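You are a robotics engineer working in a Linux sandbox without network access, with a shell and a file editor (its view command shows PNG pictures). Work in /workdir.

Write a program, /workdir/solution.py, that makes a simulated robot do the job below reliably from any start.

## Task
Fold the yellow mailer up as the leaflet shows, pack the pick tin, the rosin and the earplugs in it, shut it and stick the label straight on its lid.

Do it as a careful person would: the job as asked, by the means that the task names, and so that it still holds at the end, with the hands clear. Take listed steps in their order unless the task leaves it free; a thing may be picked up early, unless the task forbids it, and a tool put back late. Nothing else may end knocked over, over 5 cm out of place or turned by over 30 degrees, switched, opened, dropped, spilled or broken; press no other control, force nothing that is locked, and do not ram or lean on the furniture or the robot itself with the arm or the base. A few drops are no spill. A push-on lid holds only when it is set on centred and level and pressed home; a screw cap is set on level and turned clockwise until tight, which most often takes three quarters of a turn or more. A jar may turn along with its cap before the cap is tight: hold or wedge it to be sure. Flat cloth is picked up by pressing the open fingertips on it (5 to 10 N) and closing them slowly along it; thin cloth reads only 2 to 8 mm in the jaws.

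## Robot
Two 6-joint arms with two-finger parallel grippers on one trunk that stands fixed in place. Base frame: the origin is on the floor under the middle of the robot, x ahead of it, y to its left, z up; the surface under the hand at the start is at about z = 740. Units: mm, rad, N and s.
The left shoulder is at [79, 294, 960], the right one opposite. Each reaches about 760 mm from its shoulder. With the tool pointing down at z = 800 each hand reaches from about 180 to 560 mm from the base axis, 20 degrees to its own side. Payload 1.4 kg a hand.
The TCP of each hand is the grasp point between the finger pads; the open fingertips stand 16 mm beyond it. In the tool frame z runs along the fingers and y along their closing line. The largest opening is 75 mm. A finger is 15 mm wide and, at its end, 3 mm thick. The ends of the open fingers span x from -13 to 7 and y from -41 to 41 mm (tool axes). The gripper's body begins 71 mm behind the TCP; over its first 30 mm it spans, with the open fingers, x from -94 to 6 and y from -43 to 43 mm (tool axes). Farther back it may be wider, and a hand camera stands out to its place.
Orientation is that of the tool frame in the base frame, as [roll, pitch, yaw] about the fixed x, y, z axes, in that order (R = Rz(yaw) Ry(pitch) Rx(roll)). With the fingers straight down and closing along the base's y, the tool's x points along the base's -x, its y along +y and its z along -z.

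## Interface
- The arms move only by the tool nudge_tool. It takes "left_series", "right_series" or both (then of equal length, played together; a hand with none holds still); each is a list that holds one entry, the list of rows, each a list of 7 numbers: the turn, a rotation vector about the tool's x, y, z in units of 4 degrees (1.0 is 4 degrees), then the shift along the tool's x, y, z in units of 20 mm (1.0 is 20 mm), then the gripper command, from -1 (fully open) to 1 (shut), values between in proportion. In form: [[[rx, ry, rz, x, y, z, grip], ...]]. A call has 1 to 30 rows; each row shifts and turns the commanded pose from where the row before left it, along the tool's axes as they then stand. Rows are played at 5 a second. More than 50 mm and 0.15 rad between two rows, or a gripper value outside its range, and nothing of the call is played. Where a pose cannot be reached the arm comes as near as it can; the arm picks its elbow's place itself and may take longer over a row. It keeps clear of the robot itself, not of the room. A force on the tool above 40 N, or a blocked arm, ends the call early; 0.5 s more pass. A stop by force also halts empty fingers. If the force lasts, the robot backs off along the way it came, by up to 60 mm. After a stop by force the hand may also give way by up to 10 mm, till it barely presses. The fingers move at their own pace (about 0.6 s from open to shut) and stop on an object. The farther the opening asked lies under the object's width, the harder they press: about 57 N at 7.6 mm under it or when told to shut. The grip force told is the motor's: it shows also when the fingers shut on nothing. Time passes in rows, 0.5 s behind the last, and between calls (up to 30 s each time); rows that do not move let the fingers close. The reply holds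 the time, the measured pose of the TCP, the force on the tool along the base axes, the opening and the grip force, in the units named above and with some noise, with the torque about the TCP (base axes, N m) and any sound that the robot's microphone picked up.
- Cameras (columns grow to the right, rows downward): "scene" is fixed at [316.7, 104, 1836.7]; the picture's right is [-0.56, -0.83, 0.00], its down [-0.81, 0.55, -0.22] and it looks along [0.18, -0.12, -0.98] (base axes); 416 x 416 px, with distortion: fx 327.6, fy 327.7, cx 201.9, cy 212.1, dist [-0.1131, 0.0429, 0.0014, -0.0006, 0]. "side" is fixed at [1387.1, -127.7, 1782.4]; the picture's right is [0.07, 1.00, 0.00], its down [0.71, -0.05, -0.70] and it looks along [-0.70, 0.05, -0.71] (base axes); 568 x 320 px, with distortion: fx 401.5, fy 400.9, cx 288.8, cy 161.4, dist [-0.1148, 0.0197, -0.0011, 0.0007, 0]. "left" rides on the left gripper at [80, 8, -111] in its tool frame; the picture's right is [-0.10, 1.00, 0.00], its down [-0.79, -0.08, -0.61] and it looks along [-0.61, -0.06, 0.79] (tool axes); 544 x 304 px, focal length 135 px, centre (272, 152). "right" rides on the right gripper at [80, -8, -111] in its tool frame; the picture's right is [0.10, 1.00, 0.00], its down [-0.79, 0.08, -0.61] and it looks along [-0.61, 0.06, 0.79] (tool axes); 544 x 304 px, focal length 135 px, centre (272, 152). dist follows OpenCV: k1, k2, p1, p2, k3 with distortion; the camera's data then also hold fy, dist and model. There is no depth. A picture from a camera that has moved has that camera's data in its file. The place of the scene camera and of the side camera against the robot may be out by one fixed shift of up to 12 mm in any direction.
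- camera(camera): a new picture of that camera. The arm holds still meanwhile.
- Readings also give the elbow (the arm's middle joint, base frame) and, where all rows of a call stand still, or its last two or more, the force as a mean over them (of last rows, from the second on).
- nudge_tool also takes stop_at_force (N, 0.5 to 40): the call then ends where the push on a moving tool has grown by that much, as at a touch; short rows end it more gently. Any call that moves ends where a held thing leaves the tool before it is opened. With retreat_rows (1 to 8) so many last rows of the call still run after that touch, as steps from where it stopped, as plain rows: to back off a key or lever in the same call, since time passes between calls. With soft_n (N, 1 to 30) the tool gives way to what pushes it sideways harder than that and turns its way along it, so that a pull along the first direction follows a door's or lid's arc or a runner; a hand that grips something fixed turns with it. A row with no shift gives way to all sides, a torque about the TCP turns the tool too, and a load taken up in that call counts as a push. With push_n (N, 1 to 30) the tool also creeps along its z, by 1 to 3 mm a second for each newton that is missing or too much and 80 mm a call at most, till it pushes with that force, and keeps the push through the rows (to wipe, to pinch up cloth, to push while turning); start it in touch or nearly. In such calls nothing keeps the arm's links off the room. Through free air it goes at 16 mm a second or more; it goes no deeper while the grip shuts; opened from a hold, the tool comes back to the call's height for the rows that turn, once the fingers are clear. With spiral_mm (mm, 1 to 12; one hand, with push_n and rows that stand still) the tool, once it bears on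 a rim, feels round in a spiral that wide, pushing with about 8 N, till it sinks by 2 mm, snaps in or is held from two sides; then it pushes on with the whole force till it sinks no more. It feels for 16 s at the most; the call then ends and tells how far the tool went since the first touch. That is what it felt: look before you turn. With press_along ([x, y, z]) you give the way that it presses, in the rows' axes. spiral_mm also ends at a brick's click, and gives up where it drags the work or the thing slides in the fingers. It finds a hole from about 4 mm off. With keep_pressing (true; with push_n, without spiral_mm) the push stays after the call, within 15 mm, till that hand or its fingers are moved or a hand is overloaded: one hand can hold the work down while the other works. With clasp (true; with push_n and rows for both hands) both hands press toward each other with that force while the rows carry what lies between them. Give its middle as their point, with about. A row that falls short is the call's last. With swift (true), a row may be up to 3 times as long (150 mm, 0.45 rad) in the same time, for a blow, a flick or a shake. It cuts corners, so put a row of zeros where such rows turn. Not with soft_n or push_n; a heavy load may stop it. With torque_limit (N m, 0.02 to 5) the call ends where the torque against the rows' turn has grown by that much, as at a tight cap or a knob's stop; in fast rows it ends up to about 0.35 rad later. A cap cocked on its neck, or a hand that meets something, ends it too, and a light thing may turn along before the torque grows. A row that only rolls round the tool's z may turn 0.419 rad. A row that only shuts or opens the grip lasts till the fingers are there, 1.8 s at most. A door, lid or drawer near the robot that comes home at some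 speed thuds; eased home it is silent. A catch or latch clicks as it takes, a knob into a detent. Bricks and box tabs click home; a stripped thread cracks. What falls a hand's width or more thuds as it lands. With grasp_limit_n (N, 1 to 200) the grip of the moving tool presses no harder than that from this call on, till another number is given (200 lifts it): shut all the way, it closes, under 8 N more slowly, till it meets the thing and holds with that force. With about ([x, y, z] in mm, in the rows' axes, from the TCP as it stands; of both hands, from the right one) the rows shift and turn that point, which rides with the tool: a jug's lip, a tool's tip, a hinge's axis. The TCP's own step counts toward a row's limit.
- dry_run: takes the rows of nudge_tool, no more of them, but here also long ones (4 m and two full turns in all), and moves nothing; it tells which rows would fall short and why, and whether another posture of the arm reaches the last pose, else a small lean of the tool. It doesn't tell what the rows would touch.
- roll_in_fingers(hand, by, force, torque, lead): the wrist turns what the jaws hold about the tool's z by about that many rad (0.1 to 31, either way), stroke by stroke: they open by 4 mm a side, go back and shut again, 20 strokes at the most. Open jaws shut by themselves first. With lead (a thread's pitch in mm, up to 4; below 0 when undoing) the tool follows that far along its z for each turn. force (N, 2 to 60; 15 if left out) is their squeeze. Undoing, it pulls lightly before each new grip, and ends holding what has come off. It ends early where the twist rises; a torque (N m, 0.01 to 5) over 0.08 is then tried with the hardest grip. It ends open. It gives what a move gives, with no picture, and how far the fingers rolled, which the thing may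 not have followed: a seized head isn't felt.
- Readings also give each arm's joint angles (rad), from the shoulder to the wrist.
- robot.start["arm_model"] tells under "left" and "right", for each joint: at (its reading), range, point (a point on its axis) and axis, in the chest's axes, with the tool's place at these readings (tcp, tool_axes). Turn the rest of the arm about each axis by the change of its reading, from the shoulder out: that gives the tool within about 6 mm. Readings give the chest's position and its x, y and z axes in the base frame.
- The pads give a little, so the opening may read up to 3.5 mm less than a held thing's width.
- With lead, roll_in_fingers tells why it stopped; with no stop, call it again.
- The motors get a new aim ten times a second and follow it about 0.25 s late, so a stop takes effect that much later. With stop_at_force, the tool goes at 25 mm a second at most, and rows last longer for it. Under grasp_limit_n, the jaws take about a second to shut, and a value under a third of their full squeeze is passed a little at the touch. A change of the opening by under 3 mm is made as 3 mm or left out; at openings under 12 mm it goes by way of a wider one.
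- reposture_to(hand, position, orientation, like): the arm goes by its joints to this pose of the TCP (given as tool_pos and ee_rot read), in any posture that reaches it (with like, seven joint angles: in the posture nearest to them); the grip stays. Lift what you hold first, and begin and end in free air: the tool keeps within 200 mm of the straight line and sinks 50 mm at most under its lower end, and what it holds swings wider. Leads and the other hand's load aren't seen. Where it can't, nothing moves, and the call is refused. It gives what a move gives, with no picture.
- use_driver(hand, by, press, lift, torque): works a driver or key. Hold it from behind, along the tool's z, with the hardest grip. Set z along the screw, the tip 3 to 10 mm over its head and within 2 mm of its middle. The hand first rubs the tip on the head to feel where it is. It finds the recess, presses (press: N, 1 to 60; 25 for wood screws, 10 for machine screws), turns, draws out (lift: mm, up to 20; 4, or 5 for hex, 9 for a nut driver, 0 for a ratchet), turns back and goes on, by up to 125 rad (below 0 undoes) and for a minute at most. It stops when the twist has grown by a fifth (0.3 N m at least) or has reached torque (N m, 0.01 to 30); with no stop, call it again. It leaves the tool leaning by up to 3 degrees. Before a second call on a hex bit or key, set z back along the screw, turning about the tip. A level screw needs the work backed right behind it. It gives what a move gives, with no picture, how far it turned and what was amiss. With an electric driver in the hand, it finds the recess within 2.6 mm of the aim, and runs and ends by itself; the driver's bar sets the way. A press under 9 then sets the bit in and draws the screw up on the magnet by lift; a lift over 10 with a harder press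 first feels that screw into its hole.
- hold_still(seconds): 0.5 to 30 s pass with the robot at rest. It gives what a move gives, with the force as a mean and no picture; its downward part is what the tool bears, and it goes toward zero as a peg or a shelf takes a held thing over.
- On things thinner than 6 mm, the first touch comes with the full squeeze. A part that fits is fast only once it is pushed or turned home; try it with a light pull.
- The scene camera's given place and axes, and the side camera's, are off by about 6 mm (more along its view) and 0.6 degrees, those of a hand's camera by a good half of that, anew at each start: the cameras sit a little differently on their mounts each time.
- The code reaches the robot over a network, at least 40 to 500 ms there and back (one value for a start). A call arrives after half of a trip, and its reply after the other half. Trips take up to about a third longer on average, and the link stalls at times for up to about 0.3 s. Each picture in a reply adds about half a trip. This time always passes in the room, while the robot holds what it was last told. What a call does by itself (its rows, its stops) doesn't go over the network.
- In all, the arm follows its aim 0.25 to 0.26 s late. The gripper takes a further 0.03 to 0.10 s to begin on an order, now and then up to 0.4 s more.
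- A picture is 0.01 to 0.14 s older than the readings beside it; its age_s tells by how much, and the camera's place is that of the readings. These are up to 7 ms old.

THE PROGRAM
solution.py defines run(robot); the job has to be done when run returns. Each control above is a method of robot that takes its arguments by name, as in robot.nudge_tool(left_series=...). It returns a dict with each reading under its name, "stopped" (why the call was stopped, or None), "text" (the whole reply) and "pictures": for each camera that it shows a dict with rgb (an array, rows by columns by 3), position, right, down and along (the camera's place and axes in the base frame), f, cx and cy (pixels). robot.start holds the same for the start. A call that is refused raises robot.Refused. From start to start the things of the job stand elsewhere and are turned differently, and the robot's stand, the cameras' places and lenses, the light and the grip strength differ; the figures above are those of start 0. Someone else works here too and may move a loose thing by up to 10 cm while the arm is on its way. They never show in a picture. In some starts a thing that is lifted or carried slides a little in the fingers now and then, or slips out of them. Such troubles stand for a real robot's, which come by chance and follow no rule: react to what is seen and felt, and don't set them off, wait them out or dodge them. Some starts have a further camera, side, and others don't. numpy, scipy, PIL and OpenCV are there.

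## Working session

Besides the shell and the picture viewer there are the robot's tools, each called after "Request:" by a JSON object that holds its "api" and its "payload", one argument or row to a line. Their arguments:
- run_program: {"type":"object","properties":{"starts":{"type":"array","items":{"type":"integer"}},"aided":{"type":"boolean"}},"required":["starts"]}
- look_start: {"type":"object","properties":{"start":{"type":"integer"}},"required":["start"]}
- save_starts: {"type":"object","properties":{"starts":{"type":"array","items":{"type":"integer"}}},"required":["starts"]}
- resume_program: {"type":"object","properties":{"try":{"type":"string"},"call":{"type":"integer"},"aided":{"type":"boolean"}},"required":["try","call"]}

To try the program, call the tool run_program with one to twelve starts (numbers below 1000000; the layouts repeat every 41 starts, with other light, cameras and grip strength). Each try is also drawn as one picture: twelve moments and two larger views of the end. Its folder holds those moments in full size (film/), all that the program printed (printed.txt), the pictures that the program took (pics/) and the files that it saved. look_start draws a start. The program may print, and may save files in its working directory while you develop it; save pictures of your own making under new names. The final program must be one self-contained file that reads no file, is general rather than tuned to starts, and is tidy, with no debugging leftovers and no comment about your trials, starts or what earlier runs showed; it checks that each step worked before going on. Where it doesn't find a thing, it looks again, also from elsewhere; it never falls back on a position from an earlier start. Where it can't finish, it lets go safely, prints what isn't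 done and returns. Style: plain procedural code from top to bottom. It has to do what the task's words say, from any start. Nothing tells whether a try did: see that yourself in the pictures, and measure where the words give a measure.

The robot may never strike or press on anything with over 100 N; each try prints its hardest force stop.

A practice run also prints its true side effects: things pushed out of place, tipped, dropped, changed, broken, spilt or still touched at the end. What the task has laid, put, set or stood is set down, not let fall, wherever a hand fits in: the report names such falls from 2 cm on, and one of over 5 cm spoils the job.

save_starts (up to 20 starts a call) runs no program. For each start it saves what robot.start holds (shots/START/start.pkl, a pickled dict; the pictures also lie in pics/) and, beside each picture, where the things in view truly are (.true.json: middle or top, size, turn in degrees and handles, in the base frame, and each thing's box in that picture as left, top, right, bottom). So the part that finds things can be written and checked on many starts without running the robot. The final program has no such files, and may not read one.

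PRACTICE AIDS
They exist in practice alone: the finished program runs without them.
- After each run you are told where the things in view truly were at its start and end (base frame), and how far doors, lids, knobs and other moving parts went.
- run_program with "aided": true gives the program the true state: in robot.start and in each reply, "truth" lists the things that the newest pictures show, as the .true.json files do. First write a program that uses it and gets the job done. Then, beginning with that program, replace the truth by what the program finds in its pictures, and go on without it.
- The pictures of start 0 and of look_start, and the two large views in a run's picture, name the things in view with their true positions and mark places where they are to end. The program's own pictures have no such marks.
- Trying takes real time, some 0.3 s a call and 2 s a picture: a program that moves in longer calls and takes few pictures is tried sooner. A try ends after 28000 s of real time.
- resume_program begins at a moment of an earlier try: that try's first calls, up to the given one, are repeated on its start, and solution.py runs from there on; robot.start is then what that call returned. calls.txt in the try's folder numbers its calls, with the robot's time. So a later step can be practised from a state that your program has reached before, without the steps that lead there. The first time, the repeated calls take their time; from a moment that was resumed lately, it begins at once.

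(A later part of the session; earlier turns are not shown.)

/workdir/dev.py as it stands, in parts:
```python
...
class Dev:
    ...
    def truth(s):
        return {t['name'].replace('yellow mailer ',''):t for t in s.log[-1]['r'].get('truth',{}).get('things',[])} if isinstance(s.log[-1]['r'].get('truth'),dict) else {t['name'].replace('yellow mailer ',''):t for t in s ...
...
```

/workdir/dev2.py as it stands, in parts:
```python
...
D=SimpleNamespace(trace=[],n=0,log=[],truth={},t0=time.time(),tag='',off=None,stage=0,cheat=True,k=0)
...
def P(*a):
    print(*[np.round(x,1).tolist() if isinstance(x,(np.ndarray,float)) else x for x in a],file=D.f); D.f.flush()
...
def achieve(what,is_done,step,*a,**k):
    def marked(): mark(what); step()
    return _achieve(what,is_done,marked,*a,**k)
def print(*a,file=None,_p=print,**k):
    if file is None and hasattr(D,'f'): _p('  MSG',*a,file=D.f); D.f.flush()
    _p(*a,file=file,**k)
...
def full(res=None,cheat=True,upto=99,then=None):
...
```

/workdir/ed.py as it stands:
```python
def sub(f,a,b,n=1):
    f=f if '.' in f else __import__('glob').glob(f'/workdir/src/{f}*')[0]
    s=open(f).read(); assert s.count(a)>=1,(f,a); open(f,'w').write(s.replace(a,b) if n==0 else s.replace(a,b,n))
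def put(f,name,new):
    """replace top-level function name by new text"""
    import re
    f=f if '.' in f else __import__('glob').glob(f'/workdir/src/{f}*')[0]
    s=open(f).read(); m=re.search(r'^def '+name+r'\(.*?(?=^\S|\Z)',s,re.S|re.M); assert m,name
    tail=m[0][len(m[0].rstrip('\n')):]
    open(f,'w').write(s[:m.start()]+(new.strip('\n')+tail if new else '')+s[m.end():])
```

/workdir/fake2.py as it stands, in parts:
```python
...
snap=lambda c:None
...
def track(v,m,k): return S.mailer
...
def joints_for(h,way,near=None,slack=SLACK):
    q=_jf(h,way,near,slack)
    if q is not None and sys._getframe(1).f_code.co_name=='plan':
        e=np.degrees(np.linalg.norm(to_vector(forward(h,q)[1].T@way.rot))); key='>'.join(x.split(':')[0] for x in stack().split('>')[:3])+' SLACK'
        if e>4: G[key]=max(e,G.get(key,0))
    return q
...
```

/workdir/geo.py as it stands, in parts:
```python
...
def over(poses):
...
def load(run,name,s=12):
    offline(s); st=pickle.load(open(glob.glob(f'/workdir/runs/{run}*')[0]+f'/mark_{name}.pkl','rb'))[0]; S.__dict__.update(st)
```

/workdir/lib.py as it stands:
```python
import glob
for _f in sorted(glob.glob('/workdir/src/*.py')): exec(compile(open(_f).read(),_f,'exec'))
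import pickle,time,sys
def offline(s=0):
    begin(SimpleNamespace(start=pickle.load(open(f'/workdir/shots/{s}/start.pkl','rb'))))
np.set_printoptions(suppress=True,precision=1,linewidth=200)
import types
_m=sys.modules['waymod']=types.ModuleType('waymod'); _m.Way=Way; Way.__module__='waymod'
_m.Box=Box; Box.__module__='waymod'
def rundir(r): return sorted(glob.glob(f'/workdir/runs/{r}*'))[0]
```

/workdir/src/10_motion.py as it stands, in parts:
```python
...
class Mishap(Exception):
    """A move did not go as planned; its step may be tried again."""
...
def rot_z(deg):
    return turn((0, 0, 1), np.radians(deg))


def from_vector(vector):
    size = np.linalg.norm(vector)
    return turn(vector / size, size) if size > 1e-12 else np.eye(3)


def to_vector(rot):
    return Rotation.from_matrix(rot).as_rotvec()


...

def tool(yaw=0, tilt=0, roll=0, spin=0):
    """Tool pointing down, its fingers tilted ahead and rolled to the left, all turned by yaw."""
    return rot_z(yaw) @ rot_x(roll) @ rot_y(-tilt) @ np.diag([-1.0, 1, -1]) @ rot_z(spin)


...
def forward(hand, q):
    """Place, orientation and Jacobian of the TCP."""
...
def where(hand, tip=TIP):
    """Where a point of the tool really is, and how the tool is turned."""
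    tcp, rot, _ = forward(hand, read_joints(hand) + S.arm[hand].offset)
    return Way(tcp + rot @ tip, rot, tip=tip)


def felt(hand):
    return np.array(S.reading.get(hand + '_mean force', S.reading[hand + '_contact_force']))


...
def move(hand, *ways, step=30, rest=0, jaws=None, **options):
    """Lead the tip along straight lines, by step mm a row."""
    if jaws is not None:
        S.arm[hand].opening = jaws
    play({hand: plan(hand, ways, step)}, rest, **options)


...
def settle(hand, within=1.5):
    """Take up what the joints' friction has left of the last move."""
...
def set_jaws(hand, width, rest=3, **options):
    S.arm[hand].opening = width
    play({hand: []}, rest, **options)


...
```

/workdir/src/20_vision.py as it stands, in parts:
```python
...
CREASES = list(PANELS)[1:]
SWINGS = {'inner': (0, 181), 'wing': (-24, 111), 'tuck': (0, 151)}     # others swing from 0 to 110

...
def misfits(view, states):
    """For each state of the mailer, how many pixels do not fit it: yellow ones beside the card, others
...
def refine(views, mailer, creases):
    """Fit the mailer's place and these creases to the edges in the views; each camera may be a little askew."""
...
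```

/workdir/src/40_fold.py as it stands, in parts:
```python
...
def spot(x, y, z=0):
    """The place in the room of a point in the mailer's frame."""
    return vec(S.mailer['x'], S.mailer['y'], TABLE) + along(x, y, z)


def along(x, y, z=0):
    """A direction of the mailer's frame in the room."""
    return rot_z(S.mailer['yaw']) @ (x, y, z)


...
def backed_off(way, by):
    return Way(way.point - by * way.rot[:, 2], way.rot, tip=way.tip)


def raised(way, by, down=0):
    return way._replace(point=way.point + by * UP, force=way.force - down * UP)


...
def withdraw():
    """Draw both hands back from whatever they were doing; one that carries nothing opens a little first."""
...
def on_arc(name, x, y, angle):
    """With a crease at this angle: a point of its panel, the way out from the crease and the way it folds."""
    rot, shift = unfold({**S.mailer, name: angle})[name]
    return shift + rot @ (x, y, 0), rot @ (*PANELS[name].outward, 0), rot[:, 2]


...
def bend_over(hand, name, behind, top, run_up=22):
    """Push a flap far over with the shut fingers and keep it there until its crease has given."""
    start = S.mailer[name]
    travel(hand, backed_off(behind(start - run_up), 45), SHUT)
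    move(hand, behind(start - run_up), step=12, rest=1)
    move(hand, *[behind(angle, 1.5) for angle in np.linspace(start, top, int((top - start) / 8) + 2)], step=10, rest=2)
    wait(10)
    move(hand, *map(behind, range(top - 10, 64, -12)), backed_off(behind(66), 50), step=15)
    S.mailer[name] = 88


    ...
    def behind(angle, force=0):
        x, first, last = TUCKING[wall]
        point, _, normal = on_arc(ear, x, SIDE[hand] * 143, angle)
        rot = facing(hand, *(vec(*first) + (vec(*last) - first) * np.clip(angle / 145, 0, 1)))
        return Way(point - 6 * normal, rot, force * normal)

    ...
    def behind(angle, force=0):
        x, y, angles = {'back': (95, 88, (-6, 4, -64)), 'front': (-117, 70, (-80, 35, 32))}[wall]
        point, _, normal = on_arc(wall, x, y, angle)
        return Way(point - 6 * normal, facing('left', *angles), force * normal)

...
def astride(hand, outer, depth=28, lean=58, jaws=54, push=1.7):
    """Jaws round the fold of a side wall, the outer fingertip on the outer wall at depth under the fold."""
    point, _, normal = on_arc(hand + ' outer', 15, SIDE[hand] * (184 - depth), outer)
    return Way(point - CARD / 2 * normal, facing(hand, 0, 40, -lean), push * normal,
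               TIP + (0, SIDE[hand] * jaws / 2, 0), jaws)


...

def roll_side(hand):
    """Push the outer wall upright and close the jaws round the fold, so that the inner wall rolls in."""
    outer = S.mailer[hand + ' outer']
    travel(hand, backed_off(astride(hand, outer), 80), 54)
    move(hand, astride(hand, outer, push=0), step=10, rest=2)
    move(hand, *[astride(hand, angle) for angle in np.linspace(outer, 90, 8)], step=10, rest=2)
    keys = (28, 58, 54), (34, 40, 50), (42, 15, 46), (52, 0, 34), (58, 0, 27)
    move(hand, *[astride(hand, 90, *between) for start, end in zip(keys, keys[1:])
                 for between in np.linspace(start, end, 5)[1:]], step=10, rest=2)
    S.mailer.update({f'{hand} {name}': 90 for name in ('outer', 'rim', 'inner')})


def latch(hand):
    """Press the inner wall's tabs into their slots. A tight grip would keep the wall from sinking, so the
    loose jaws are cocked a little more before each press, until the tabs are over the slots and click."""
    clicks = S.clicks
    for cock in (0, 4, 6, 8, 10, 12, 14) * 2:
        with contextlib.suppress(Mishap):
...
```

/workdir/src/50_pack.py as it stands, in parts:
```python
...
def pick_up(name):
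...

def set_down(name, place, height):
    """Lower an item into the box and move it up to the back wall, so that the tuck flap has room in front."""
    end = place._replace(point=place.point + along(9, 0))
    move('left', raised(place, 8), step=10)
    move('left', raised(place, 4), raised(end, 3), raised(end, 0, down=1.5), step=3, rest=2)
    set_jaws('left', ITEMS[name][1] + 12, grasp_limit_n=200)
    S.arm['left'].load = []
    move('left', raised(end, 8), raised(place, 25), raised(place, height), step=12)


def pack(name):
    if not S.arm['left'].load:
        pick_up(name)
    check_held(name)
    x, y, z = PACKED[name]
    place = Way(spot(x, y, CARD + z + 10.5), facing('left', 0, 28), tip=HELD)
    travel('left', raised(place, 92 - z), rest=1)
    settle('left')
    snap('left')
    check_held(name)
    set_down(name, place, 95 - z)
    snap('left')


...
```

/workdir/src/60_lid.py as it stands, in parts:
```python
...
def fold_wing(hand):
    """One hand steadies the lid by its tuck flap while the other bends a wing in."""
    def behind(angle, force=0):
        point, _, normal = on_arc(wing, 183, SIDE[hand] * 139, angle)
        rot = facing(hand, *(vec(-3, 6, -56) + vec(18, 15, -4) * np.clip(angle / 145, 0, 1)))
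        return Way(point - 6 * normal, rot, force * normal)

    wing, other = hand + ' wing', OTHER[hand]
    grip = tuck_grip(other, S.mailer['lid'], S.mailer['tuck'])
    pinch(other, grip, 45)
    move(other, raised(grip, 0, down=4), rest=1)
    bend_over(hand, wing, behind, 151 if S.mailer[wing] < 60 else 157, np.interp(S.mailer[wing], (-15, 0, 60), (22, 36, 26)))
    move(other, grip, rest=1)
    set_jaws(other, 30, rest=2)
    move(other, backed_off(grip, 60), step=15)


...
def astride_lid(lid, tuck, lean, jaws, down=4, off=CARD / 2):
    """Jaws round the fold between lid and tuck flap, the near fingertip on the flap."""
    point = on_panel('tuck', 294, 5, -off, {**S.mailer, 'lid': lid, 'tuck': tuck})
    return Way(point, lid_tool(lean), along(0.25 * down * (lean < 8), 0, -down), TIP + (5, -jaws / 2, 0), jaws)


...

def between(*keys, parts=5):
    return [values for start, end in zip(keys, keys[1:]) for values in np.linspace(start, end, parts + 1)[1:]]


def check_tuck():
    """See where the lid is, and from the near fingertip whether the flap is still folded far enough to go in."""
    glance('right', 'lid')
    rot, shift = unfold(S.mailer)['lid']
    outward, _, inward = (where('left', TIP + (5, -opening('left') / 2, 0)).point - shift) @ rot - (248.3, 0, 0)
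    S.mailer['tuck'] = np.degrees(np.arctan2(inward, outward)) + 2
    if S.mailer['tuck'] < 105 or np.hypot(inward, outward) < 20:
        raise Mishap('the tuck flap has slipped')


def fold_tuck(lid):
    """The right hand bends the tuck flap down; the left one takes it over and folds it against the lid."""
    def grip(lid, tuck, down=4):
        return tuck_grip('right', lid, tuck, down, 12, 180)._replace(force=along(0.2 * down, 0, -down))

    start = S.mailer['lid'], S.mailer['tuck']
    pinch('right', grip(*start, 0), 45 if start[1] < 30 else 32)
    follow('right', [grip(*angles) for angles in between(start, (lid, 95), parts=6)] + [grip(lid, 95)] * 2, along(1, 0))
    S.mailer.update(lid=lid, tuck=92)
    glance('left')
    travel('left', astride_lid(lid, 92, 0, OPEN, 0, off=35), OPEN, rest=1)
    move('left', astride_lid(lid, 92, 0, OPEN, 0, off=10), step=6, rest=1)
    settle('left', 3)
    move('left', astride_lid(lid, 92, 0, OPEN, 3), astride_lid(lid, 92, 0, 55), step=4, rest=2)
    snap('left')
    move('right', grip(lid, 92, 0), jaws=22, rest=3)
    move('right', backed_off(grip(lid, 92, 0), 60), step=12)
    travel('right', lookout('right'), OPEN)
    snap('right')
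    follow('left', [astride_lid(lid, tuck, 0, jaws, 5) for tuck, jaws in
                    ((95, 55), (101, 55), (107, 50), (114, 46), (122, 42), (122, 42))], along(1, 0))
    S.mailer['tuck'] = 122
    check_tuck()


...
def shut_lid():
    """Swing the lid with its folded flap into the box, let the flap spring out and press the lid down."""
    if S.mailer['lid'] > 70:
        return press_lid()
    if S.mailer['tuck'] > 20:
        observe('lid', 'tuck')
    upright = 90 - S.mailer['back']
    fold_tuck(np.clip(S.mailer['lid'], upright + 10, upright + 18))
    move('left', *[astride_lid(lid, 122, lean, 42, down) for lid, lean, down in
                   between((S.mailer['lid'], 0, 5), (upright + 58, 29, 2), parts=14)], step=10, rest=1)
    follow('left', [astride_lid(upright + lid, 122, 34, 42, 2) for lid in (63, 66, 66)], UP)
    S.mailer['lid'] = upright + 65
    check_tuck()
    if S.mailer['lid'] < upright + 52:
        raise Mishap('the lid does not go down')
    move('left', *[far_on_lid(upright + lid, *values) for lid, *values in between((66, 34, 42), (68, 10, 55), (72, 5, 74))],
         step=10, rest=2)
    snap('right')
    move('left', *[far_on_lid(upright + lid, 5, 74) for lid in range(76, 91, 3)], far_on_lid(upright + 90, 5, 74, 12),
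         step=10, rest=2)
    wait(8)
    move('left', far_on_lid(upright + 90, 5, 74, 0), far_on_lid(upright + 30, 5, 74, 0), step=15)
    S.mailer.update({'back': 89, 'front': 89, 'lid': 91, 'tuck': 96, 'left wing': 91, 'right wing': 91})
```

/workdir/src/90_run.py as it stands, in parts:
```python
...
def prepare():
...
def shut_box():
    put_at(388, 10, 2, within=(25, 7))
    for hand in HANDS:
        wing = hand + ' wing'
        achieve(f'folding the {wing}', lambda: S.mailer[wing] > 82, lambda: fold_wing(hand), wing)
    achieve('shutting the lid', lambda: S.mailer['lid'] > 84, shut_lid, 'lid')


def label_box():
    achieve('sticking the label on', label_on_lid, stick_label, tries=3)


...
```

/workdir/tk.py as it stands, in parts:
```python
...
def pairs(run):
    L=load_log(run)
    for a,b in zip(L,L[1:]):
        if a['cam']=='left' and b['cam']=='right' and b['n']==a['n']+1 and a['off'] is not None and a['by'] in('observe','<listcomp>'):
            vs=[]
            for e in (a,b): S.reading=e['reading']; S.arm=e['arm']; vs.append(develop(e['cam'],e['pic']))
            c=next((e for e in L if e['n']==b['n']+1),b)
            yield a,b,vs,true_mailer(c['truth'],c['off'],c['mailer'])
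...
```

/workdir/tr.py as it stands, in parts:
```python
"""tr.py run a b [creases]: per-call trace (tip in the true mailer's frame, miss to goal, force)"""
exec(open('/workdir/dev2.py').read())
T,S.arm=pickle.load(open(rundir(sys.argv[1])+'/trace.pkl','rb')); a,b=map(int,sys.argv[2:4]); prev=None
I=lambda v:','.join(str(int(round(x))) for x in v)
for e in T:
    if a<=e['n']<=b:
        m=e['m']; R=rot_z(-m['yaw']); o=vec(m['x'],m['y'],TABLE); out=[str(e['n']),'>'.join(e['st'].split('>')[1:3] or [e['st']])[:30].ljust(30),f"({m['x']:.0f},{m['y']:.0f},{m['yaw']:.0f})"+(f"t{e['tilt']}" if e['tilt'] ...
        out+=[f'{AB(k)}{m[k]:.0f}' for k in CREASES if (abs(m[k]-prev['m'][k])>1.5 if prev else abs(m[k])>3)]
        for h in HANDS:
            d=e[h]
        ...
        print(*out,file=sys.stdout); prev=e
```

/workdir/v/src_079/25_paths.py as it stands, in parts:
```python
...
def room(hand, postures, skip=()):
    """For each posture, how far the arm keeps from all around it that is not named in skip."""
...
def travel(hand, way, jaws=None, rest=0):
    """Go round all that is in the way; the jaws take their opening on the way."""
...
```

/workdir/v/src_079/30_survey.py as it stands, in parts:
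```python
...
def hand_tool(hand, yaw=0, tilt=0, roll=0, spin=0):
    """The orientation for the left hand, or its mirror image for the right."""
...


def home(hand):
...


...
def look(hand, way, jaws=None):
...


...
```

View /workdir/v/m.png

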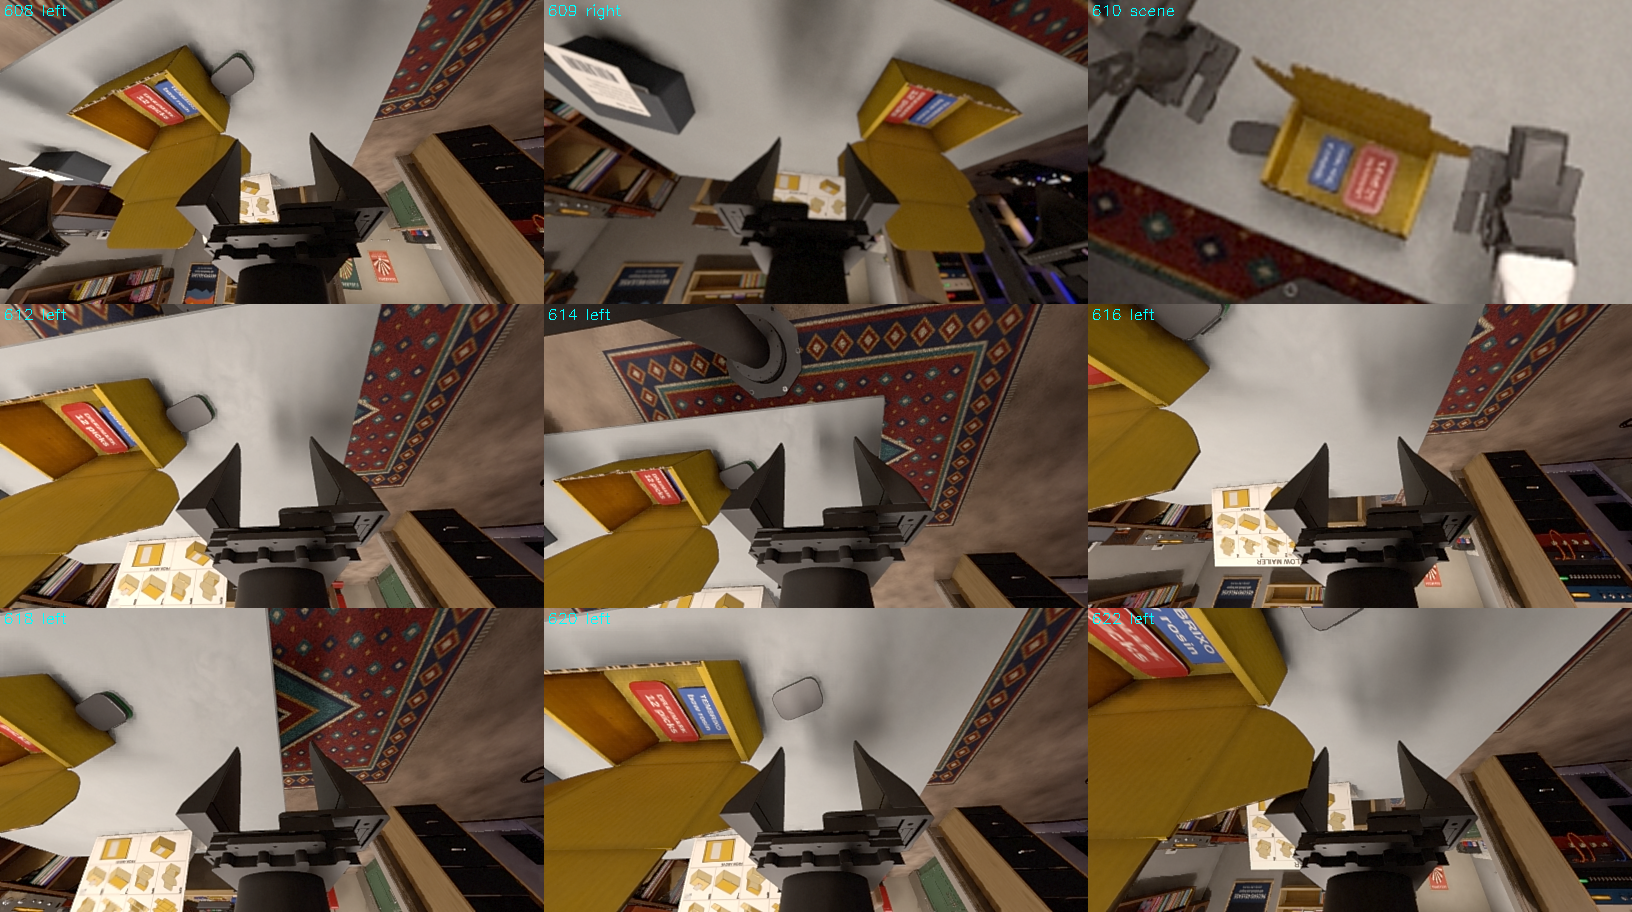

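```bash
cd /workdir && ls runs/085_start12 | head -20; grep -h "held thing\|thud" runs/085_start*/out.txt | cut -c1-250 | head -20; python tr.py 085_start3 592 606 | cut -c1-200; sed -n '598,604p' runs/085_start3/calls.txt | cut -c1-300; cat runs/085_start12/printed.txt | tail -20
```

```text
calls.txt
film
film.png
log.pkl
mark_115.pkl
mark_172.pkl
mark_232.pkl
mark_277.pkl
mark_292.pkl
mark_307.pkl
mark_322.pkl
mark_335.pkl
mark_359.pkl
mark_38.pkl
mark_381.pkl
mark_429.pkl
mark_455.pkl
mark_477.pkl
mark_503.pkl
mark_527.pkl
  ! 514 attempt:79>pack:101>travel:123 stopped in row 10 (left hand): the held thing left the tool; the commanded pose is now the ['heard: thud']
592 pack:97>pick_up:70             (399,-1,3) front89 back89 LFE90 LBE90 LW-13 LO90 LR88 LI92 RFE90 RBE90 RO90 RR85 RI94 | l 45,362,3 e-6,0,-3 r1 F0,0,0 o70 | r -12,-215,156 e1,-1,-4 r1 F-2,-1,0 o75
593 pack:97>pick_up:71             (399,-1,3) | l 47,362,6 e-4,0,0 r1 F0,0,0 o70
594 pack:97>pick_up:71             (399,-1,3) | l 51,363,6 e0,1,0 r0 F3,1,-1 o70
595 pack:97>pick_up:72             (399,-1,3) | l 54,363,8 e4,1,1 r1 F0,0,-1 o46 | r -12,-214,157 e1,-1,-3 r1 F-1,0,0 o75
596 pack:97>pick_up:75             (399,-1,3) | l 50,361,35 e-1,-1,-1 r0 F0,0,2 o46 | r -13,-215,157 e0,-1,-3 r1 F-1,0,-1 o75
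597 pack:101>travel:123            (399,-1,3) | l -71,171,162 e-66,189,60 r57 F0,-1,0 o13
598 pack:101>travel:123            (399,-1,3) | l -4,-20,101 e1,-2,0 r0 F2,-4,0 o0 | r -15,-214,157 e-1,-1,-3 r1 F-1,-1,0 o75
599 pack:102                       (399,-1,3) | l -2,-22,102 e3,-3,1 r1 F-1,2,0 o0
600 pack:102                       (399,-1,3) | l -8,-16,99 e-2,2,-3 r1 F-2,3,0 o0
601 pack:102                       (399,-1,3) | l -3,-20,106 e2,-2,4 r1 F-1,0,2 o0
603 withdraw:72                    (399,-1,3) | l -2,-23,108 e1,-2,2 r1 F-1,1,0 o14
604 withdraw:74                    (399,-1,3) | l -24,-22,157 e0,0,-1 r0 F0,-1,1 o14
605 withdraw:72                    (399,-1,3) | r -15,-214,156 e-1,0,-1 r0 F-1,0,0 o75
606 attempt:79><lambda             (399,-1,3) | l 8,217,158 e-1,1,-2 r1 F1,1,-1 o75 | r -15,-214,157 e-1,0,0 r0 F-1,0,0 o75
598 1197.7 s nudge_tool
599 1198.8 s nudge_tool
600 1199.8 s nudge_tool
601 1200.9 s nudge_tool
602 1201.1 s camera
603 1202.6 s nudge_tool
604 1204.5 s nudge_tool
packing the pick tin: the pick tin is not in the fingers
```

```bash
cd /workdir && cat > st.py <<'E'
"""st.py run pattern [creases]: for calls whose stack has the pattern, miss of the moving hand, per start"""
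import sys
exec(open('/workdir/dev2.py').read())
I=lambda v:','.join(str(int(round(x))) for x in v)
for d in sorted(glob.glob(f'/workdir/runs/{sys.argv[1]}_*')):
    T,S.arm=pickle.load(open(d+'/trace.pkl','rb')); out=[]; prev=None; last=-9
    for e in T:
        if sys.argv[2] in e['st'] and e['m']:
            m=e['m']; R=rot_z(-m['yaw'])
            h=max(HANDS,key=lambda h:np.abs(e[h]['goal']-prev[h]['goal']).max()+np.abs(e[h]['q']-prev[h]['q']).max())
            t,r,_=forward(h,e[h]['q']); g,gr,_=forward(h,e[h]['goal'])
            ks=[k if k in m else h+' '+k for k in sys.argv[3:]]
            if e['n']>last+3: out.append(f"\n  {e['n']}{h[0]}")
            last=e['n']; out.append(f"e{I(R@(t+r@TIP-g-gr@TIP))}["+I([m[k] for k in ks])+']')
        prev=e
    print(d.split('start')[-1],*out)
E
python st.py 085 roll_side outer rim inner
```

```text
1 
  407l e-1,1,-2[41,0,38] e6,11,4[42,-3,40] e5,5,12[86,-7,-13] e5,-2,12[91,-6,-19] e21,-51,47[122,9,-19] 
  460l e-4,0,-6[92,47,-74] e0,0,-2[111,49,-72] e-3,-5,-1[115,50,-71] e27,-29,28[138,54,-74] 
  507l e-5,-1,-7[109,52,-69] e-1,0,-2[119,52,-69] e-5,-6,1[115,52,-69] e26,-27,28[138,54,-74] 
  554l e-3,0,-6[109,52,-69] e-1,0,-4[119,52,-69] e-6,-6,2[115,52,-69] e26,-29,28[138,54,-75] 
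  601l e-3,0,-6[109,52,-69] e-1,0,-4[119,52,-69] e-6,-6,0[115,52,-69] e27,-28,28[138,54,-75] 
  648l e-4,-1,-7[109,52,-70] e-1,-1,-4[120,52,-70] e-6,-6,0[115,52,-70] e27,-28,27[138,54,-75]
10 
  422l e0,-1,-1[52,0,38] e4,-5,7[85,4,56] e9,3,4[91,3,55] e18,2,20[90,28,129] e16,-1,18[90,28,128] 
  504r e-3,0,-4[51,0,39] e4,1,7[90,2,45] e7,-4,5[90,6,59] e14,2,16[90,19,137]
12 
  385l e0,0,-4[50,0,39] e5,-1,3[79,5,63] e2,3,1[91,2,52] e16,1,16[90,29,126] e15,-1,15[90,30,125] 
  481r e-3,-2,-3[47,2,38] e2,-2,4[81,7,54] e3,-3,4[90,6,52] e11,0,11[90,27,131] e10,2,10[90,27,132]
17 
  434l e-5,1,-3[46,0,44] e2,0,5[71,6,75] e2,2,3[90,2,52] e12,-3,19[90,27,125] e12,-5,15[90,29,125] 
  486l e-5,-1,-6[52,42,71] e-2,1,-2[52,42,71] e0,2,0[90,41,70] e4,-4,7[90,56,104] 
  561r e-5,0,-4[50,0,39] e0,3,5[88,2,47] e4,-5,2[90,4,60] e12,-4,10[90,26,133] e11,-1,9[90,25,133]
2 
  390l e-5,-1,-3[50,0,39] e3,-1,5[85,4,53] e4,3,5[90,3,54] e13,0,17[90,24,131] 
  474r e-4,-2,-4[48,0,42] e4,-1,5[81,4,58] e4,-2,4[90,2,56] e12,-1,13[90,25,132] e11,1,11[90,25,132]
22 
  398l e-1,1,0[48,0,40] e5,2,7[75,5,65] e6,1,10[90,2,48] e16,-2,22[90,20,132] e15,-3,19[90,22,131] 
  482r e-3,-1,-4[49,0,40] e3,0,4[85,4,54] e6,-3,2[90,3,59] e13,1,15[90,16,139]
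29 
  372l e-2,1,-6[49,0,41] e2,0,2[77,5,68] e4,2,3[91,2,50] e13,-1,13[90,31,125] e-8,-5,0[0,0,0] 
  465r e-5,-1,-3[51,0,38] e-3,4,5[86,4,56] e-1,-5,0[90,4,59] e10,-2,13[90,21,136] e9,0,12[90,22,136]
3 
  422l e-4,0,-4[49,0,39] e1,-2,4[81,4,57] e6,2,5[90,2,52] e13,-3,18[90,22,129] 
  506r e-5,0,-3[51,0,42] e1,0,5[88,3,50] e4,-5,5[90,3,59] e11,0,14[90,21,136]
33 
  403l e-5,0,-4[50,0,39] e2,-2,6[77,5,66] e3,1,5[90,2,51] e13,-1,15[90,32,125] e12,-2,14[90,33,125] 
  491r e-5,1,-4[51,0,40] e1,2,4[90,3,48] e2,-3,2[90,5,62] e11,1,13[90,20,137]
36 
  389l e-4,2,-4[49,0,39] e2,0,5[79,5,61] e3,4,4[90,2,51] e12,-1,16[90,22,131] 
  473r e-4,-1,-4[47,0,42] e3,-1,4[77,5,68] e4,-4,3[90,2,52] e13,-2,15[90,16,139] e11,0,14[90,16,138]
7 
  399l e-3,0,-3[48,0,42] e4,-1,6[76,5,67] e5,1,5[90,2,52] e12,-3,18[90,25,128] 
  483r e-4,-1,-4[51,4,34] e1,1,4[89,6,39] e2,-4,1[90,9,59] e10,2,14[90,20,137]
8 
  440l e-6,3,-5[44,0,46] e1,3,3[66,7,84] e0,2,3[90,2,54] e10,0,14[90,34,124] e9,-2,13[90,34,124] 
  490l e-7,8,-3[51,41,71] e-4,8,-3[51,41,71] e-2,5,1[86,41,70] e2,0,3[90,57,106] 
  561r e-4,0,-5[52,0,39] e-2,3,4[87,4,54] e4,-5,1[90,4,59] e12,-2,14[90,21,136] e-10,14,0[90,86,94]
```

```bash
cd /workdir && python - <<'E'
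from ed import *
put('40','roll_side','''
def roll_side(hand):
    """Push the outer wall upright and close the jaws round the fold, so that the inner wall rolls in."""
    outer, inner = S.mailer[hand + ' outer'], hand + ' inner'
    start = backed_off(astride(hand, outer), 80)
    point, _, normal = on_arc(inner, 0, SIDE[hand] * 220, S.mailer[inner])
    beyond = (start.point - start.rot @ (0, SIDE[hand] * 54, 0) - point) @ normal    # of the upper fingertip
    travel(hand, start._replace(point=start.point - max(0, beyond + 28) * normal), 54)
    move(hand, astride(hand, outer, push=0), step=10, rest=2)
    move(hand, *[astride(hand, angle) for angle in np.linspace(outer, 90, 8)], step=10, rest=2)
    keys = (28, 58, 54), (34, 40, 50), (42, 15, 46), (52, 0, 34), (58, 0, 27)
    for first, last in zip(keys, keys[1:]):
        move(hand, *[astride(hand, 90, *values) for values in between(first, last, parts=4)], step=10, rest=1)
        if abs(lag(hand) @ along(0, 1)) > 16:
            raise Mishap('the inner wall does not roll in')
    S.mailer.update({f'{hand} {name}': 90 for name in ('outer', 'rim', 'inner')})
''')
put('60','between','')
sub('10','def tool(yaw','''def between(*keys, parts=5):
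    return [values for start, end in zip(keys, keys[1:]) for values in np.linspace(start, end, parts + 1)[1:]]


def tool(yaw''')
sub('10','def felt(hand)','''def lag(hand):
    """The way from the fingertips to where they are meant to be."""
    tcp, rot, _ = forward(hand, S.arm[hand].goal)
    return tcp + rot @ TIP - where(hand).point


def felt(hand)''')
sub('40','''    move(hand, behind(start - run_up), step=12, rest=1)
''','''    move(hand, backed_off(behind(start - run_up), 33), step=6, rest=1)
    settle(hand, 4)
    move(hand, behind(start - run_up), step=12, rest=1)
''')
sub('60','151 if S.mailer[wing] < 60 else 157','148 if S.mailer[wing] < 60 else 154')
sub('60','((95, 55), (101, 55), (107, 50), (114, 46), (122, 42), (122, 42))','((95, 55), (101, 55), (107, 50), (114, 46), (114, 46))')
sub('60',"S.mailer['tuck'] = 122","S.mailer['tuck'] = 116")
sub('60',"astride_lid(lid, 122, lean, 42, down)","astride_lid(lid, 116, lean, 46, down)")
sub('60',"astride_lid(upright + lid, 122, 34, 42, 2)","astride_lid(upright + lid, 116, 34, 46, 2)")
sub('60',"between((66, 34, 42),","between((66, 34, 46),")
sub('60',"if S.mailer['tuck'] < 105 or","if S.mailer['tuck'] < min(105, 162 - S.mailer['lid']) or")
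sub('20',"'tuck': (0, 151)}    ","'lid': (1, 92), 'tuck': (0, 151)}  ")
E
grep -n "SWINGS =" src/20*; cat tk.py; python st.py 085 shut_lid:9 lid tuck | cut -c1-700 | head -30
```

```text
40:SWINGS = {'inner': (0, 181), 'wing': (-24, 111), 'lid': (1, 92), 'tuck': (0, 151)}   # others swing from 0 to 110
"""tk.py runs..: tracker on logged observe pairs; prints errors"""
exec(open('/workdir/mont.py').read().split("if sys.argv[0]")[0])
def pairs(run):
    L=load_log(run)
    for a,b in zip(L,L[1:]):
        if a['cam']=='left' and b['cam']=='right' and b['n']==a['n']+1 and a['off'] is not None and a['by'] in('observe','<listcomp>'):
            vs=[]
            for e in (a,b): S.reading=e['reading']; S.arm=e['arm']; vs.append(develop(e['cam'],e['pic']))
            c=next((e for e in L if e['n']==b['n']+1),b)
            yield a,b,vs,true_mailer(c['truth'],c['off'],c['mailer'])
if sys.argv[0].endswith('tk.py'):
  rng=np.random.default_rng(0); J=float(os.environ.get('J',0))
  for run in [os.path.basename(r) for p in sys.argv[1:] for r in sorted(glob.glob(f'/workdir/runs/{p}*'))]:
    out=[]; t0=time.time()
    for a,b,vs,m in pairs(run):
        ks=[k for k in a['tag'].split(',') if k]; m0=dict(a['mailer'])
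        if J: m0['x']+=rng.uniform(-J,J); m0['y']+=rng.uniform(-J,J); m0['yaw']+=rng.uniform(-J,J)/5
        f=track(vs,m0,ks); q=agreement(vs,f)
        g=lambda m,k:m[k]+(m[k.replace('inner','rim')] if 'inner' in k else 0)
        out.append(f"{a['n']}:{q:.2f} "*1+' '.join(f'{AB(k)}{g(f,k)-g(m,k):+.0f}' for k in m if 'rim' not in k and (abs(g(f,k)-g(m,k))>(3 if k in'xy' else 1.5 if k=='yaw' else 5)) and not(k=='left wing' and k not in ks)))
    if out: print(run,f'{(time.time()-t0)/len(out):.1f}s',' | '.join(o.strip() for o in out),file=sys.stdout)
1
10 
  649r e2,2,-3[-1,0] e0,0,-4[-1,0] e-2,0,0[-1,0] e1,0,-2[-1,0] e0,0,2[-1,0] e1,-1,-6[-1,0] e-2,-1,-5[-1,-1] e1,-1,-6[3,12] e-1,-1,-4[6,25] e-3,-1,-3[9,41] e-2,-1,-1[10,59] e-1,-1,1[11,76] e-1,-1,3[12,93] e-1,-1,3[12,93] e0,-1,3[12,94] e-1,0,-4[12,94] e-2,-1,-5[12,94] e0,1,-3[12,94] e-1,0,-1[12,94] e3,-1,0[12,95] e1,-4,8[13,94] e-2,2,-2[14,94] e2,1,-4[14,94] e1,3,-4[14,98] e-3,5,-12[16,111] e-5,5,-12[17,114] e-6,5,-9[19,114] e-5,3,-4[20,114] e0,2,-4[20,114] e-3,-5,2[66,106] e-4,-5,1[72,105] e-2,-8,8[72,103] e2,0,2[73,103] e-2,-5,5[73,103]
12 
  643r e0,2,-3[-1,-1] e0,2,-1[-1,-1] e2,0,4[-1,-1] e-3,1,-1[-1,-1] e-2,1,-4[-1,-1] e1,0,0[-1,-1] e2,1,-3[-1,0] e-2,0,-3[4,10] e-1,-2,-3[7,24] e1,-2,-2[8,43] e2,-2,-2[9,60] e0,-1,-2[11,75] e-1,1,0[14,90] e-1,1,0[14,90] e-1,1,0[14,90] e0,1,1[14,90] e-1,0,-2[14,90] e-1,2,-3[14,90] e-2,0,2[9,93] e-2,1,-1[9,93] e1,1,0[9,94] e0,4,-3[9,96] e-1,5,-9[9,105] e0,5,-8[11,110] e0,5,-8[11,117] e2,4,-8[11,127] e1,4,-9[11,128] e8,-2,9[46,135] e6,-2,8[53,135] e5,-2,8[57,135] e3,-2,4[61,133]
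17 
  715r e0,1,-2[-1,-1] e0,1,-2[-1,-1] e-2,0,2[-1,-1] e2,1,-2[-1,-1] e2,1,-2[-1,-1] e-2,2,0[-1,-1] e-1,2,0[-1,-1] e0,1,0[2,12] e-2,0,1[3,29] e-1,0,0[4,47] e-2,0,0[6,64] e-1,0,0[7,80] e-2,0,0[9,95] e-1,0,-1[9,96] e-1,-1,-1[9,96] e-2,2,-5[9,96] e-3,1,-4[9,96] e-4,1,-4[9,96] e1,-1,1[9,96] e-1,4,-6[9,97] e-1,0,3[9,97] e-1,-1,-1[9,97] e0,2,0[9,97] e0,5,-7[9,99] e-1,6,-11[9,107] e1,6,-11[10,113] e-2,5,-7[13,114] e0,0,2[13,114] e-5,4,-2[15,114] e-2,5,-3[15,114] e0,0,3[15,114] e-1,-1,0[64,109] e-1,-1,0[69,109] e-1,0,-1[73,106] e-1,1,-1[73,106]
2 
  621r e1,1,-1[-1,0] e-2,2,-3[-1,0] e-3,-1,1[-1,0] e1,1,4[-1,0] e0,1,1[-1,0] e0,2,-3[-1,0] e-1,3,-2[-1,0] e-2,2,-3[3,11] e-3,2,-3[5,26] e-2,2,-3[7,43] e-1,2,-3[8,60] e-1,1,-3[9,77] e0,1,-2[10,94] e0,1,-2[10,94] e0,1,-2[10,94] e1,0,-5[10,94] e-1,1,-6[10,94] e0,0,-5[10,94] e-1,0,0[10,94] e2,2,-3[10,95] e-3,1,1[11,96] e-2,1,-3[11,96] e2,2,-1[11,96] e1,6,-8[11,102] e-3,8,-19[10,115] e-3,7,-14[12,115] e-4,5,-8[15,115] e-2,6,-9[15,115] e-3,5,-5[17,115] e-1,5,-4[17,115] e30,1,50[24,115] e0,-2,2[63,109] e-1,-1,-1[69,108] e-2,-2,0[73,105] e-2,-2,0[73,105] 
  669l e1,2,-4[72,103] e0,-1,1[84,95] e-2,2,-4[91,88] e0,1,0[91,88] e2,-2,0[91,88] e0,0,-1[91,88]
22 
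  629r e-1,0,-3[-1,-1] e-1,-1,-5[-1,-1] e-1,-2,-2[-1,-1] e-3,0,1[-1,-1] e-1,-1,0[-1,-1] e0,-1,-3[-1,-1] e-2,0,-4[-1,-1] e-3,0,-5[3,9] e-1,-1,-4[6,25] e-2,0,-3[8,41] e-2,-1,-3[9,58] e-1,-2,-3[10,76] e0,-1,-1[11,93] e0,-1,-2[11,93] e0,-1,-2[11,93] e-1,-1,-5[11,93] e-2,0,-6[11,93] e0,0,-3[11,93] e0,-1,-3[11,94] e-4,-2,1[12,94] e-3,-1,-1[12,94] e1,-1,-2[12,94] e1,2,-4[12,96] e-4,5,-14[10,110] e-1,4,-12[10,116] e1,5,-13[11,124] e2,5,-12[10,131] e1,5,-12[10,131] e8,-1,8[47,136] e8,-1,8[53,136] e5,-2,7[59,134] e2,-2,2[66,132]
29 
  625r e0,0,-2[-1,-1] e-2,0,-4[-1,-1] e1,0,1[-1,-1] e0,0,-2[-1,-1] e-1,0,-1[-1,-1] e-1,-1,-3[3,11] e-2,0,-3[6,26] e-1,0,-2[7,42] e1,0,-2[8,60] e-1,-1,-2[10,76] e1,-1,-2[10,93] e0,-1,-2[10,93] e-1,1,-1[10,93] e0,1,-3[10,93] e0,1,-1[10,93] e3,4,-4[10,94] e-2,0,1[15,89] e-1,1,1[15,89] e1,2,1[15,89] e2,5,-6[15,93] e-1,7,-13[16,104] e0,6,-10[15,109] e-1,6,-10[16,114] e-1,6,-10[16,123] e0,7,-10[16,124] e7,-1,8[51,126] e5,-1,7[58,126] e1,-1,3[66,122] e1,0,0[67,121]
3
33 
  639r e1,0,-3[-1,1] e-1,1,-6[-1,1] e-2,0,4[-1,1] e-1,0,-2[-1,1] e1,1,0[-1,1] e-2,2,-1[-1,1] e-2,2,-1[-1,1] e-2,1,-1[2,12] e-3,1,-1[5,27] e-3,0,-1[6,44] e-3,0,0[8,62] e-1,0,0[8,80] e0,0,0[9,96] e0,0,0[9,96] e-2,2,1[9,96] e1,2,-2[9,96] e-1,2,-3[9,96] e-1,2,-3[9,96] e1,-1,1[9,96] e3,3,-2[9,97] e-3,0,4[9,98] e-2,-1,-2[9,99] e0,0,1[9,99] e0,8,-9[8,106] e-2,9,-14[8,114] e1,9,-12[8,121] e3,10,-13[8,128] e3,10,-15[7,137] e2,9,-16[7,137] e12,4,10[38,141] e10,3,10[46,141] e10,2,12[49,141] e7,2,6[56,139]
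36 
  632r e-1,1,-1[0,-1] e-1,0,-3[0,-1] e0,-1,0[0,-1] e-1,0,-2[0,-1] e-1,0,-1[1,-3] e-1,0,-3[4,10] e-2,0,-3[6,25] e-3,0,-4[7,43] e-3,0,-3[8,59] e-4,0,-4[10,76] e-2,0,-4[10,92] e-2,-1,-4[10,92] e-2,0,-4[10,92] e-2,0,-5[10,93] e-4,0,-7[10,93] e0,2,-3[10,93] e0,-1,-2[10,93] e-3,1,-6[10,94] e-2,0,-2[10,94] e-4,0,-1[10,94] e-1,-1,0[10,94] e-2,4,-8[10,97] e-2,6,-15[10,108] e0,5,-14[11,114] e5,5,-12[9,124] e5,5,-9[8,129] e3,4,-11[9,130] e5,-1,6[53,129] e2,0,1[63,127] e1,-1,3[66,126] e-1,0,0[69,124]
7 
  622r e0,-1,-3[-1,-1] e0,-1,-6[-1,-1] e-2,-1,-1[-1,-1] e-2,-1,-3[-1,-1] e-2,-1,-3[-1,-1] e0,-2,-6[-1,-1] e-1,-2,-6[-1,-1] e-1,-2,-7[3,10] e-1,-1,-5[7,24] e-2,-2,-5[10,40] e0,-2,-3[11,57] e-2,-2,-1[12,74] e0,-2,1[13,91] e0,-2,1[13,91] e0,-2,1[13,91] e0,-2,-5[13,91] e0,0,-7[13,92] e-1,-1,-7[13,92] e0,0,-2[13,92] e1,0,-6[13,92] e-1,-4,3[17,89] e-2,-1,-1[17,89] e0,0,-3[16,89] e2,2,-6[16,91] e-3,5,-19[14,110] e-1,4,-16[13,114] e1,4,-14[14,122] e1,5,-13[13,129] e1,5,-14[13,130] e8,-1,6[48,135] e7,-1,6[54,135] e4,-1,5[61,134] e2,-1,2[65,132]
8 
  708r e0,1,-4[-1,0] e-1,0,-5[-1,0] e-2,0,1[-1,0] e-2,-2,-3[-1,0] e-2,-1,2[-1,0] e-2,0,-1[-1,0] e-2,0,-2[0,-2] e-2,0,-3[4,9] e-4,0,-2[7,24] e-3,-1,-3[8,41] e0,-1,-2[8,59] e-2,0,-1[10,75] e-1,-1,-2[11,93] e0,-1,-2[11,93] e0,-1,-2[11,93] e-1,1,-7[11,93] e-1,1,-6[11,93] e-1,1,-6[11,93] e1,-1,2[11,93] e3,-1,-2[11,94] e-2,0,1[12,93] e-3,1,0[12,93] e-2,0,0[12,94] e1,4,-7[10,101] e0,5,-15[11,112] e1,5,-13[11,117] e1,5,-12[12,123] e5,5,-12[9,134] e4,5,-13[9,134] e11,0,9[44,139] e10,-1,10[50,139] e8,-1,8[55,138] e5,-1,4[60,137]
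```

```bash
cd /workdir && cat > t.py <<'E'
import sys; sys.argv=['x']
exec(open('tk.py').read())
for run in sorted(glob.glob('runs/085*')):
    out=[]
    for a,b,vs,m in pairs(os.path.basename(run)):
        if m['lid']>50:
            m0=dict(a['mailer']); m0['lid']=min(m0['lid'],91)
            f=track(vs,m0,['lid']); g=refine(vs,{**f,'lid':91},())
            c=sum(misfits(v,[{**g,'lid':l,'tuck':max(90,179-l)} for l in (70,76,82,86,91)]) for v in vs)
            out.append(f"{a['n']} true{m['lid']:.0f} got{f['lid']:.0f} b{f['back']:.0f} {np.round(c-c.min()).astype(int).tolist()}")
    print(run[9:],*out,sep='\n   ')
E
python t.py
```

```text
start1
start10
   693 true73 got76 b91 [393, 0, 510, 1046, 1484]
   715 true91 got91 b90 [2234, 1647, 789, 449, 0]
   755 true92 got90 b90 [1863, 1295, 607, 204, 0]
start12
   686 true91 got85 b92 [1380, 822, 237, 0, 23]
   704 true91 got90 b91 [1431, 1030, 482, 157, 0]
   748 true90 got87 b90 [1724, 1242, 538, 201, 0]
start17
   762 true92 got86 b92 [1199, 764, 212, 0, 70]
   782 true91 got91 b91 [1158, 782, 398, 112, 0]
   824 true92 got89 b90 [1246, 982, 536, 131, 0]
start2
   666 true72 got74 b90 [990, 0, 1693, 2367, 2748]
   677 true91 got85 b91 [1675, 1142, 350, 33, 0]
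   698 true91 got90 b91 [1782, 1304, 671, 208, 0]
   739 true92 got90 b91 [1781, 1367, 751, 255, 0]
start22
   673 true91 got85 b91 [1606, 1027, 326, 9, 0]
   694 true91 got91 b90 [1663, 1205, 410, 0, 68]
   736 true91 got92 b90 [1820, 1317, 541, 75, 0]
start29
   666 true91 got85 b92 [1391, 842, 254, 8, 0]
   686 true91 got88 b90 [1554, 1055, 478, 99, 0]
   725 true91 got87 b90 [1717, 1152, 591, 146, 0]
start3
start33
   684 true91 got85 b91 [1554, 946, 176, 0, 94]
   703 true91 got90 b91 [1425, 954, 323, 28, 0]
   742 true91 got90 b91 [1871, 1354, 619, 207, 0]
start36
   675 true91 got85 b91 [1550, 998, 231, 0, 188]
   693 true91 got91 b91 [1556, 1109, 471, 159, 0]
   733 true91 got90 b91 [1896, 1300, 629, 93, 0]
start7
   667 true91 got85 b92 [1534, 858, 196, 0, 84]
   686 true91 got87 b91 [1226, 725, 237, 0, 14]
   704 true91 got92 b91 [1711, 1237, 469, 102, 0]
   748 true91 got90 b90 [1600, 1117, 448, 53, 0]
start8
   753 true91 got85 b92 [1563, 846, 200, 71, 0]
   771 true91 got92 b92 [1599, 1143, 524, 355, 0]
   811 true80 got82 b91 [3294, 1415, 0, 333, 877]
```

```bash
cd /workdir && python - <<'E'
from ed import *
sub('90',"lambda: S.mailer['lid'] > 84, shut_lid","lambda: S.mailer['lid'] > 81, shut_lid")
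sub('90',"""    achieve('sticking the label on', label_on_lid, stick_label, tries=3)
""","""    achieve('sticking the label on', label_on_lid, stick_label, 'lid', tries=3)
    achieve('pressing the lid home', lambda: S.mailer['lid'] > 85, press_lid, 'lid', tries=3)
""")
sub('50','def set_down(','''def carry(over):
    """Take the item to this place over the box: level and low as far as the side wall, where the arm can do that."""
    start, beside = where('left', HELD), over._replace(point=spot(-25, 175, 42))
    twist = to_vector(over.rot @ start.rot.T)
    ways = [Way(start.point + share * (beside.point - start.point), from_vector(min(1, 1.6 * share) * twist) @ start.rot,
                tip=HELD) for share in np.linspace(0.1, 1, 10)]
    ways += [raised(beside, 62), over._replace(point=over.point + along(-25, 30)), over]
    postures = [*itertools.accumulate(ways, lambda q, way: q if q is None else joints_for('left', way, q, 10),
                                      initial=S.arm['left'].goal)]
    if all(q is not None for q in postures) and room('left', postures, ITEMS).min() > 0:
        move('left', *ways, step=22, rest=1)
    else:
        travel('left', over, rest=1)


def set_down(''')
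sub('50',"""    travel('left', raised(place, 92 - z), rest=1)
    settle('left')
""","""    carry(raised(place, 92 - z))
    settle('left')
""")
E
cat > solution.py <<'E'
exec(open('/workdir/dev2.py').read())
def flip():
    prepare()
    up=tool(0,28).T@UP
    for name in ITEMS:
        try:
            pick_up(name); p=where('left').point; best=(9,None)
            for a in itertools.product((-60,-30,0,30),(0,30,60,85),(0,-45,-85),(0,60,110,-60,-110,180)):
                w=Way(vec(p[0],p[1],TABLE+110),tool(*a),tip=HELD); k=(w.rot@up)[2]
                if k<best[0]:
                    q=joints_for('left',w,slack=3)
                    if q is not None and room('left',q,ITEMS)[0]>12: best=k,w
            P(name,best[0]); travel('left',best[1],rest=1); snap('right'); set_jaws('left',75,grasp_limit_n=200); S.arm['left'].load=[]
            move('left',backed_off(where('left'),60)); travel('left',home('left'))
        except (Mishap,GiveUp) as e: P(name,e); withdraw()
    for x,y in [(380,290),(260,320),(520,300),(400,430),(400,170)]:
        above=np.clip(x,230,520); look('left',Way(vec(above,y,TABLE),hand_tool('left',0,np.clip((above-400)/6,-15,20)),tip=TIP+(15,0,110)),OPEN)
    travel('left',home('left')); snap('scene')
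    for k in ITEMS: P(k,D.truth[k])
run=full(cheat=False,then=flip)
E
cat fk.sh; ./fk.sh "1 12 5" "14 36 8" 2>&1 | cut -c1-400 | tail -30
```

```text
#!/bin/bash
# fk.sh "2 3" "8 9": offline job on two cores
(LIM=${LIM:--3} python fake2.py $1 > a.txt 2>&1 &  LIM=${LIM:--3} python fake2.py $2 > b.txt 2>&1; wait); cat a.txt b.txt | tr -d '\000' | grep -av "^ *$" | sed "s/attempt>//g; s/'[lr] raise_wall>pry[a-z>]* arm': -9,\? \?//g; s/'l [a-z_>]* forearm-card': -[0-9]*,\? \?//g; s/'//g; s/real [0-9]* cpu [0-9]*//" | cut -c1-330 | uniq
1 [385.  23.] end call 476 t 1155  
     {pushes: 3, raise_wall>put_at SLACK: 12, raise_wall>pinch SLACK: 17, raise_wall SLACK: 4, shut_lid>fold_tuck SLACK: 5}
12 [345.  34.] end call 484 t 1179  
     {pushes: 3, make_room>push_item>hold SLACK: 5, make_room>push_item SLACK: 5, }
5 [372.   0.] end call 469 t 1152  
     {pushes: 3, raise_wall>pinch SLACK: 5, fold_ear>bend_over SLACK: 5}
14 [385.   0.] end call 478 t 1159  
     {pushes: 3, raise_wall>put_at SLACK: 12, raise_wall>pinch SLACK: 5, fold_ear>bend_over SLACK: 5}
36 [385.   0.] end call 471 t 1157  
     {pushes: 3, raise_wall>put_at SLACK: 12, raise_wall>pinch SLACK: 5, fold_ear>bend_over SLACK: 5}
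8 [385.   0.] end call 477 t 1166  
     {pushes: 3, raise_wall>put_at SLACK: 12, raise_wall>pinch SLACK: 5, fold_ear>bend_over SLACK: 5}
```

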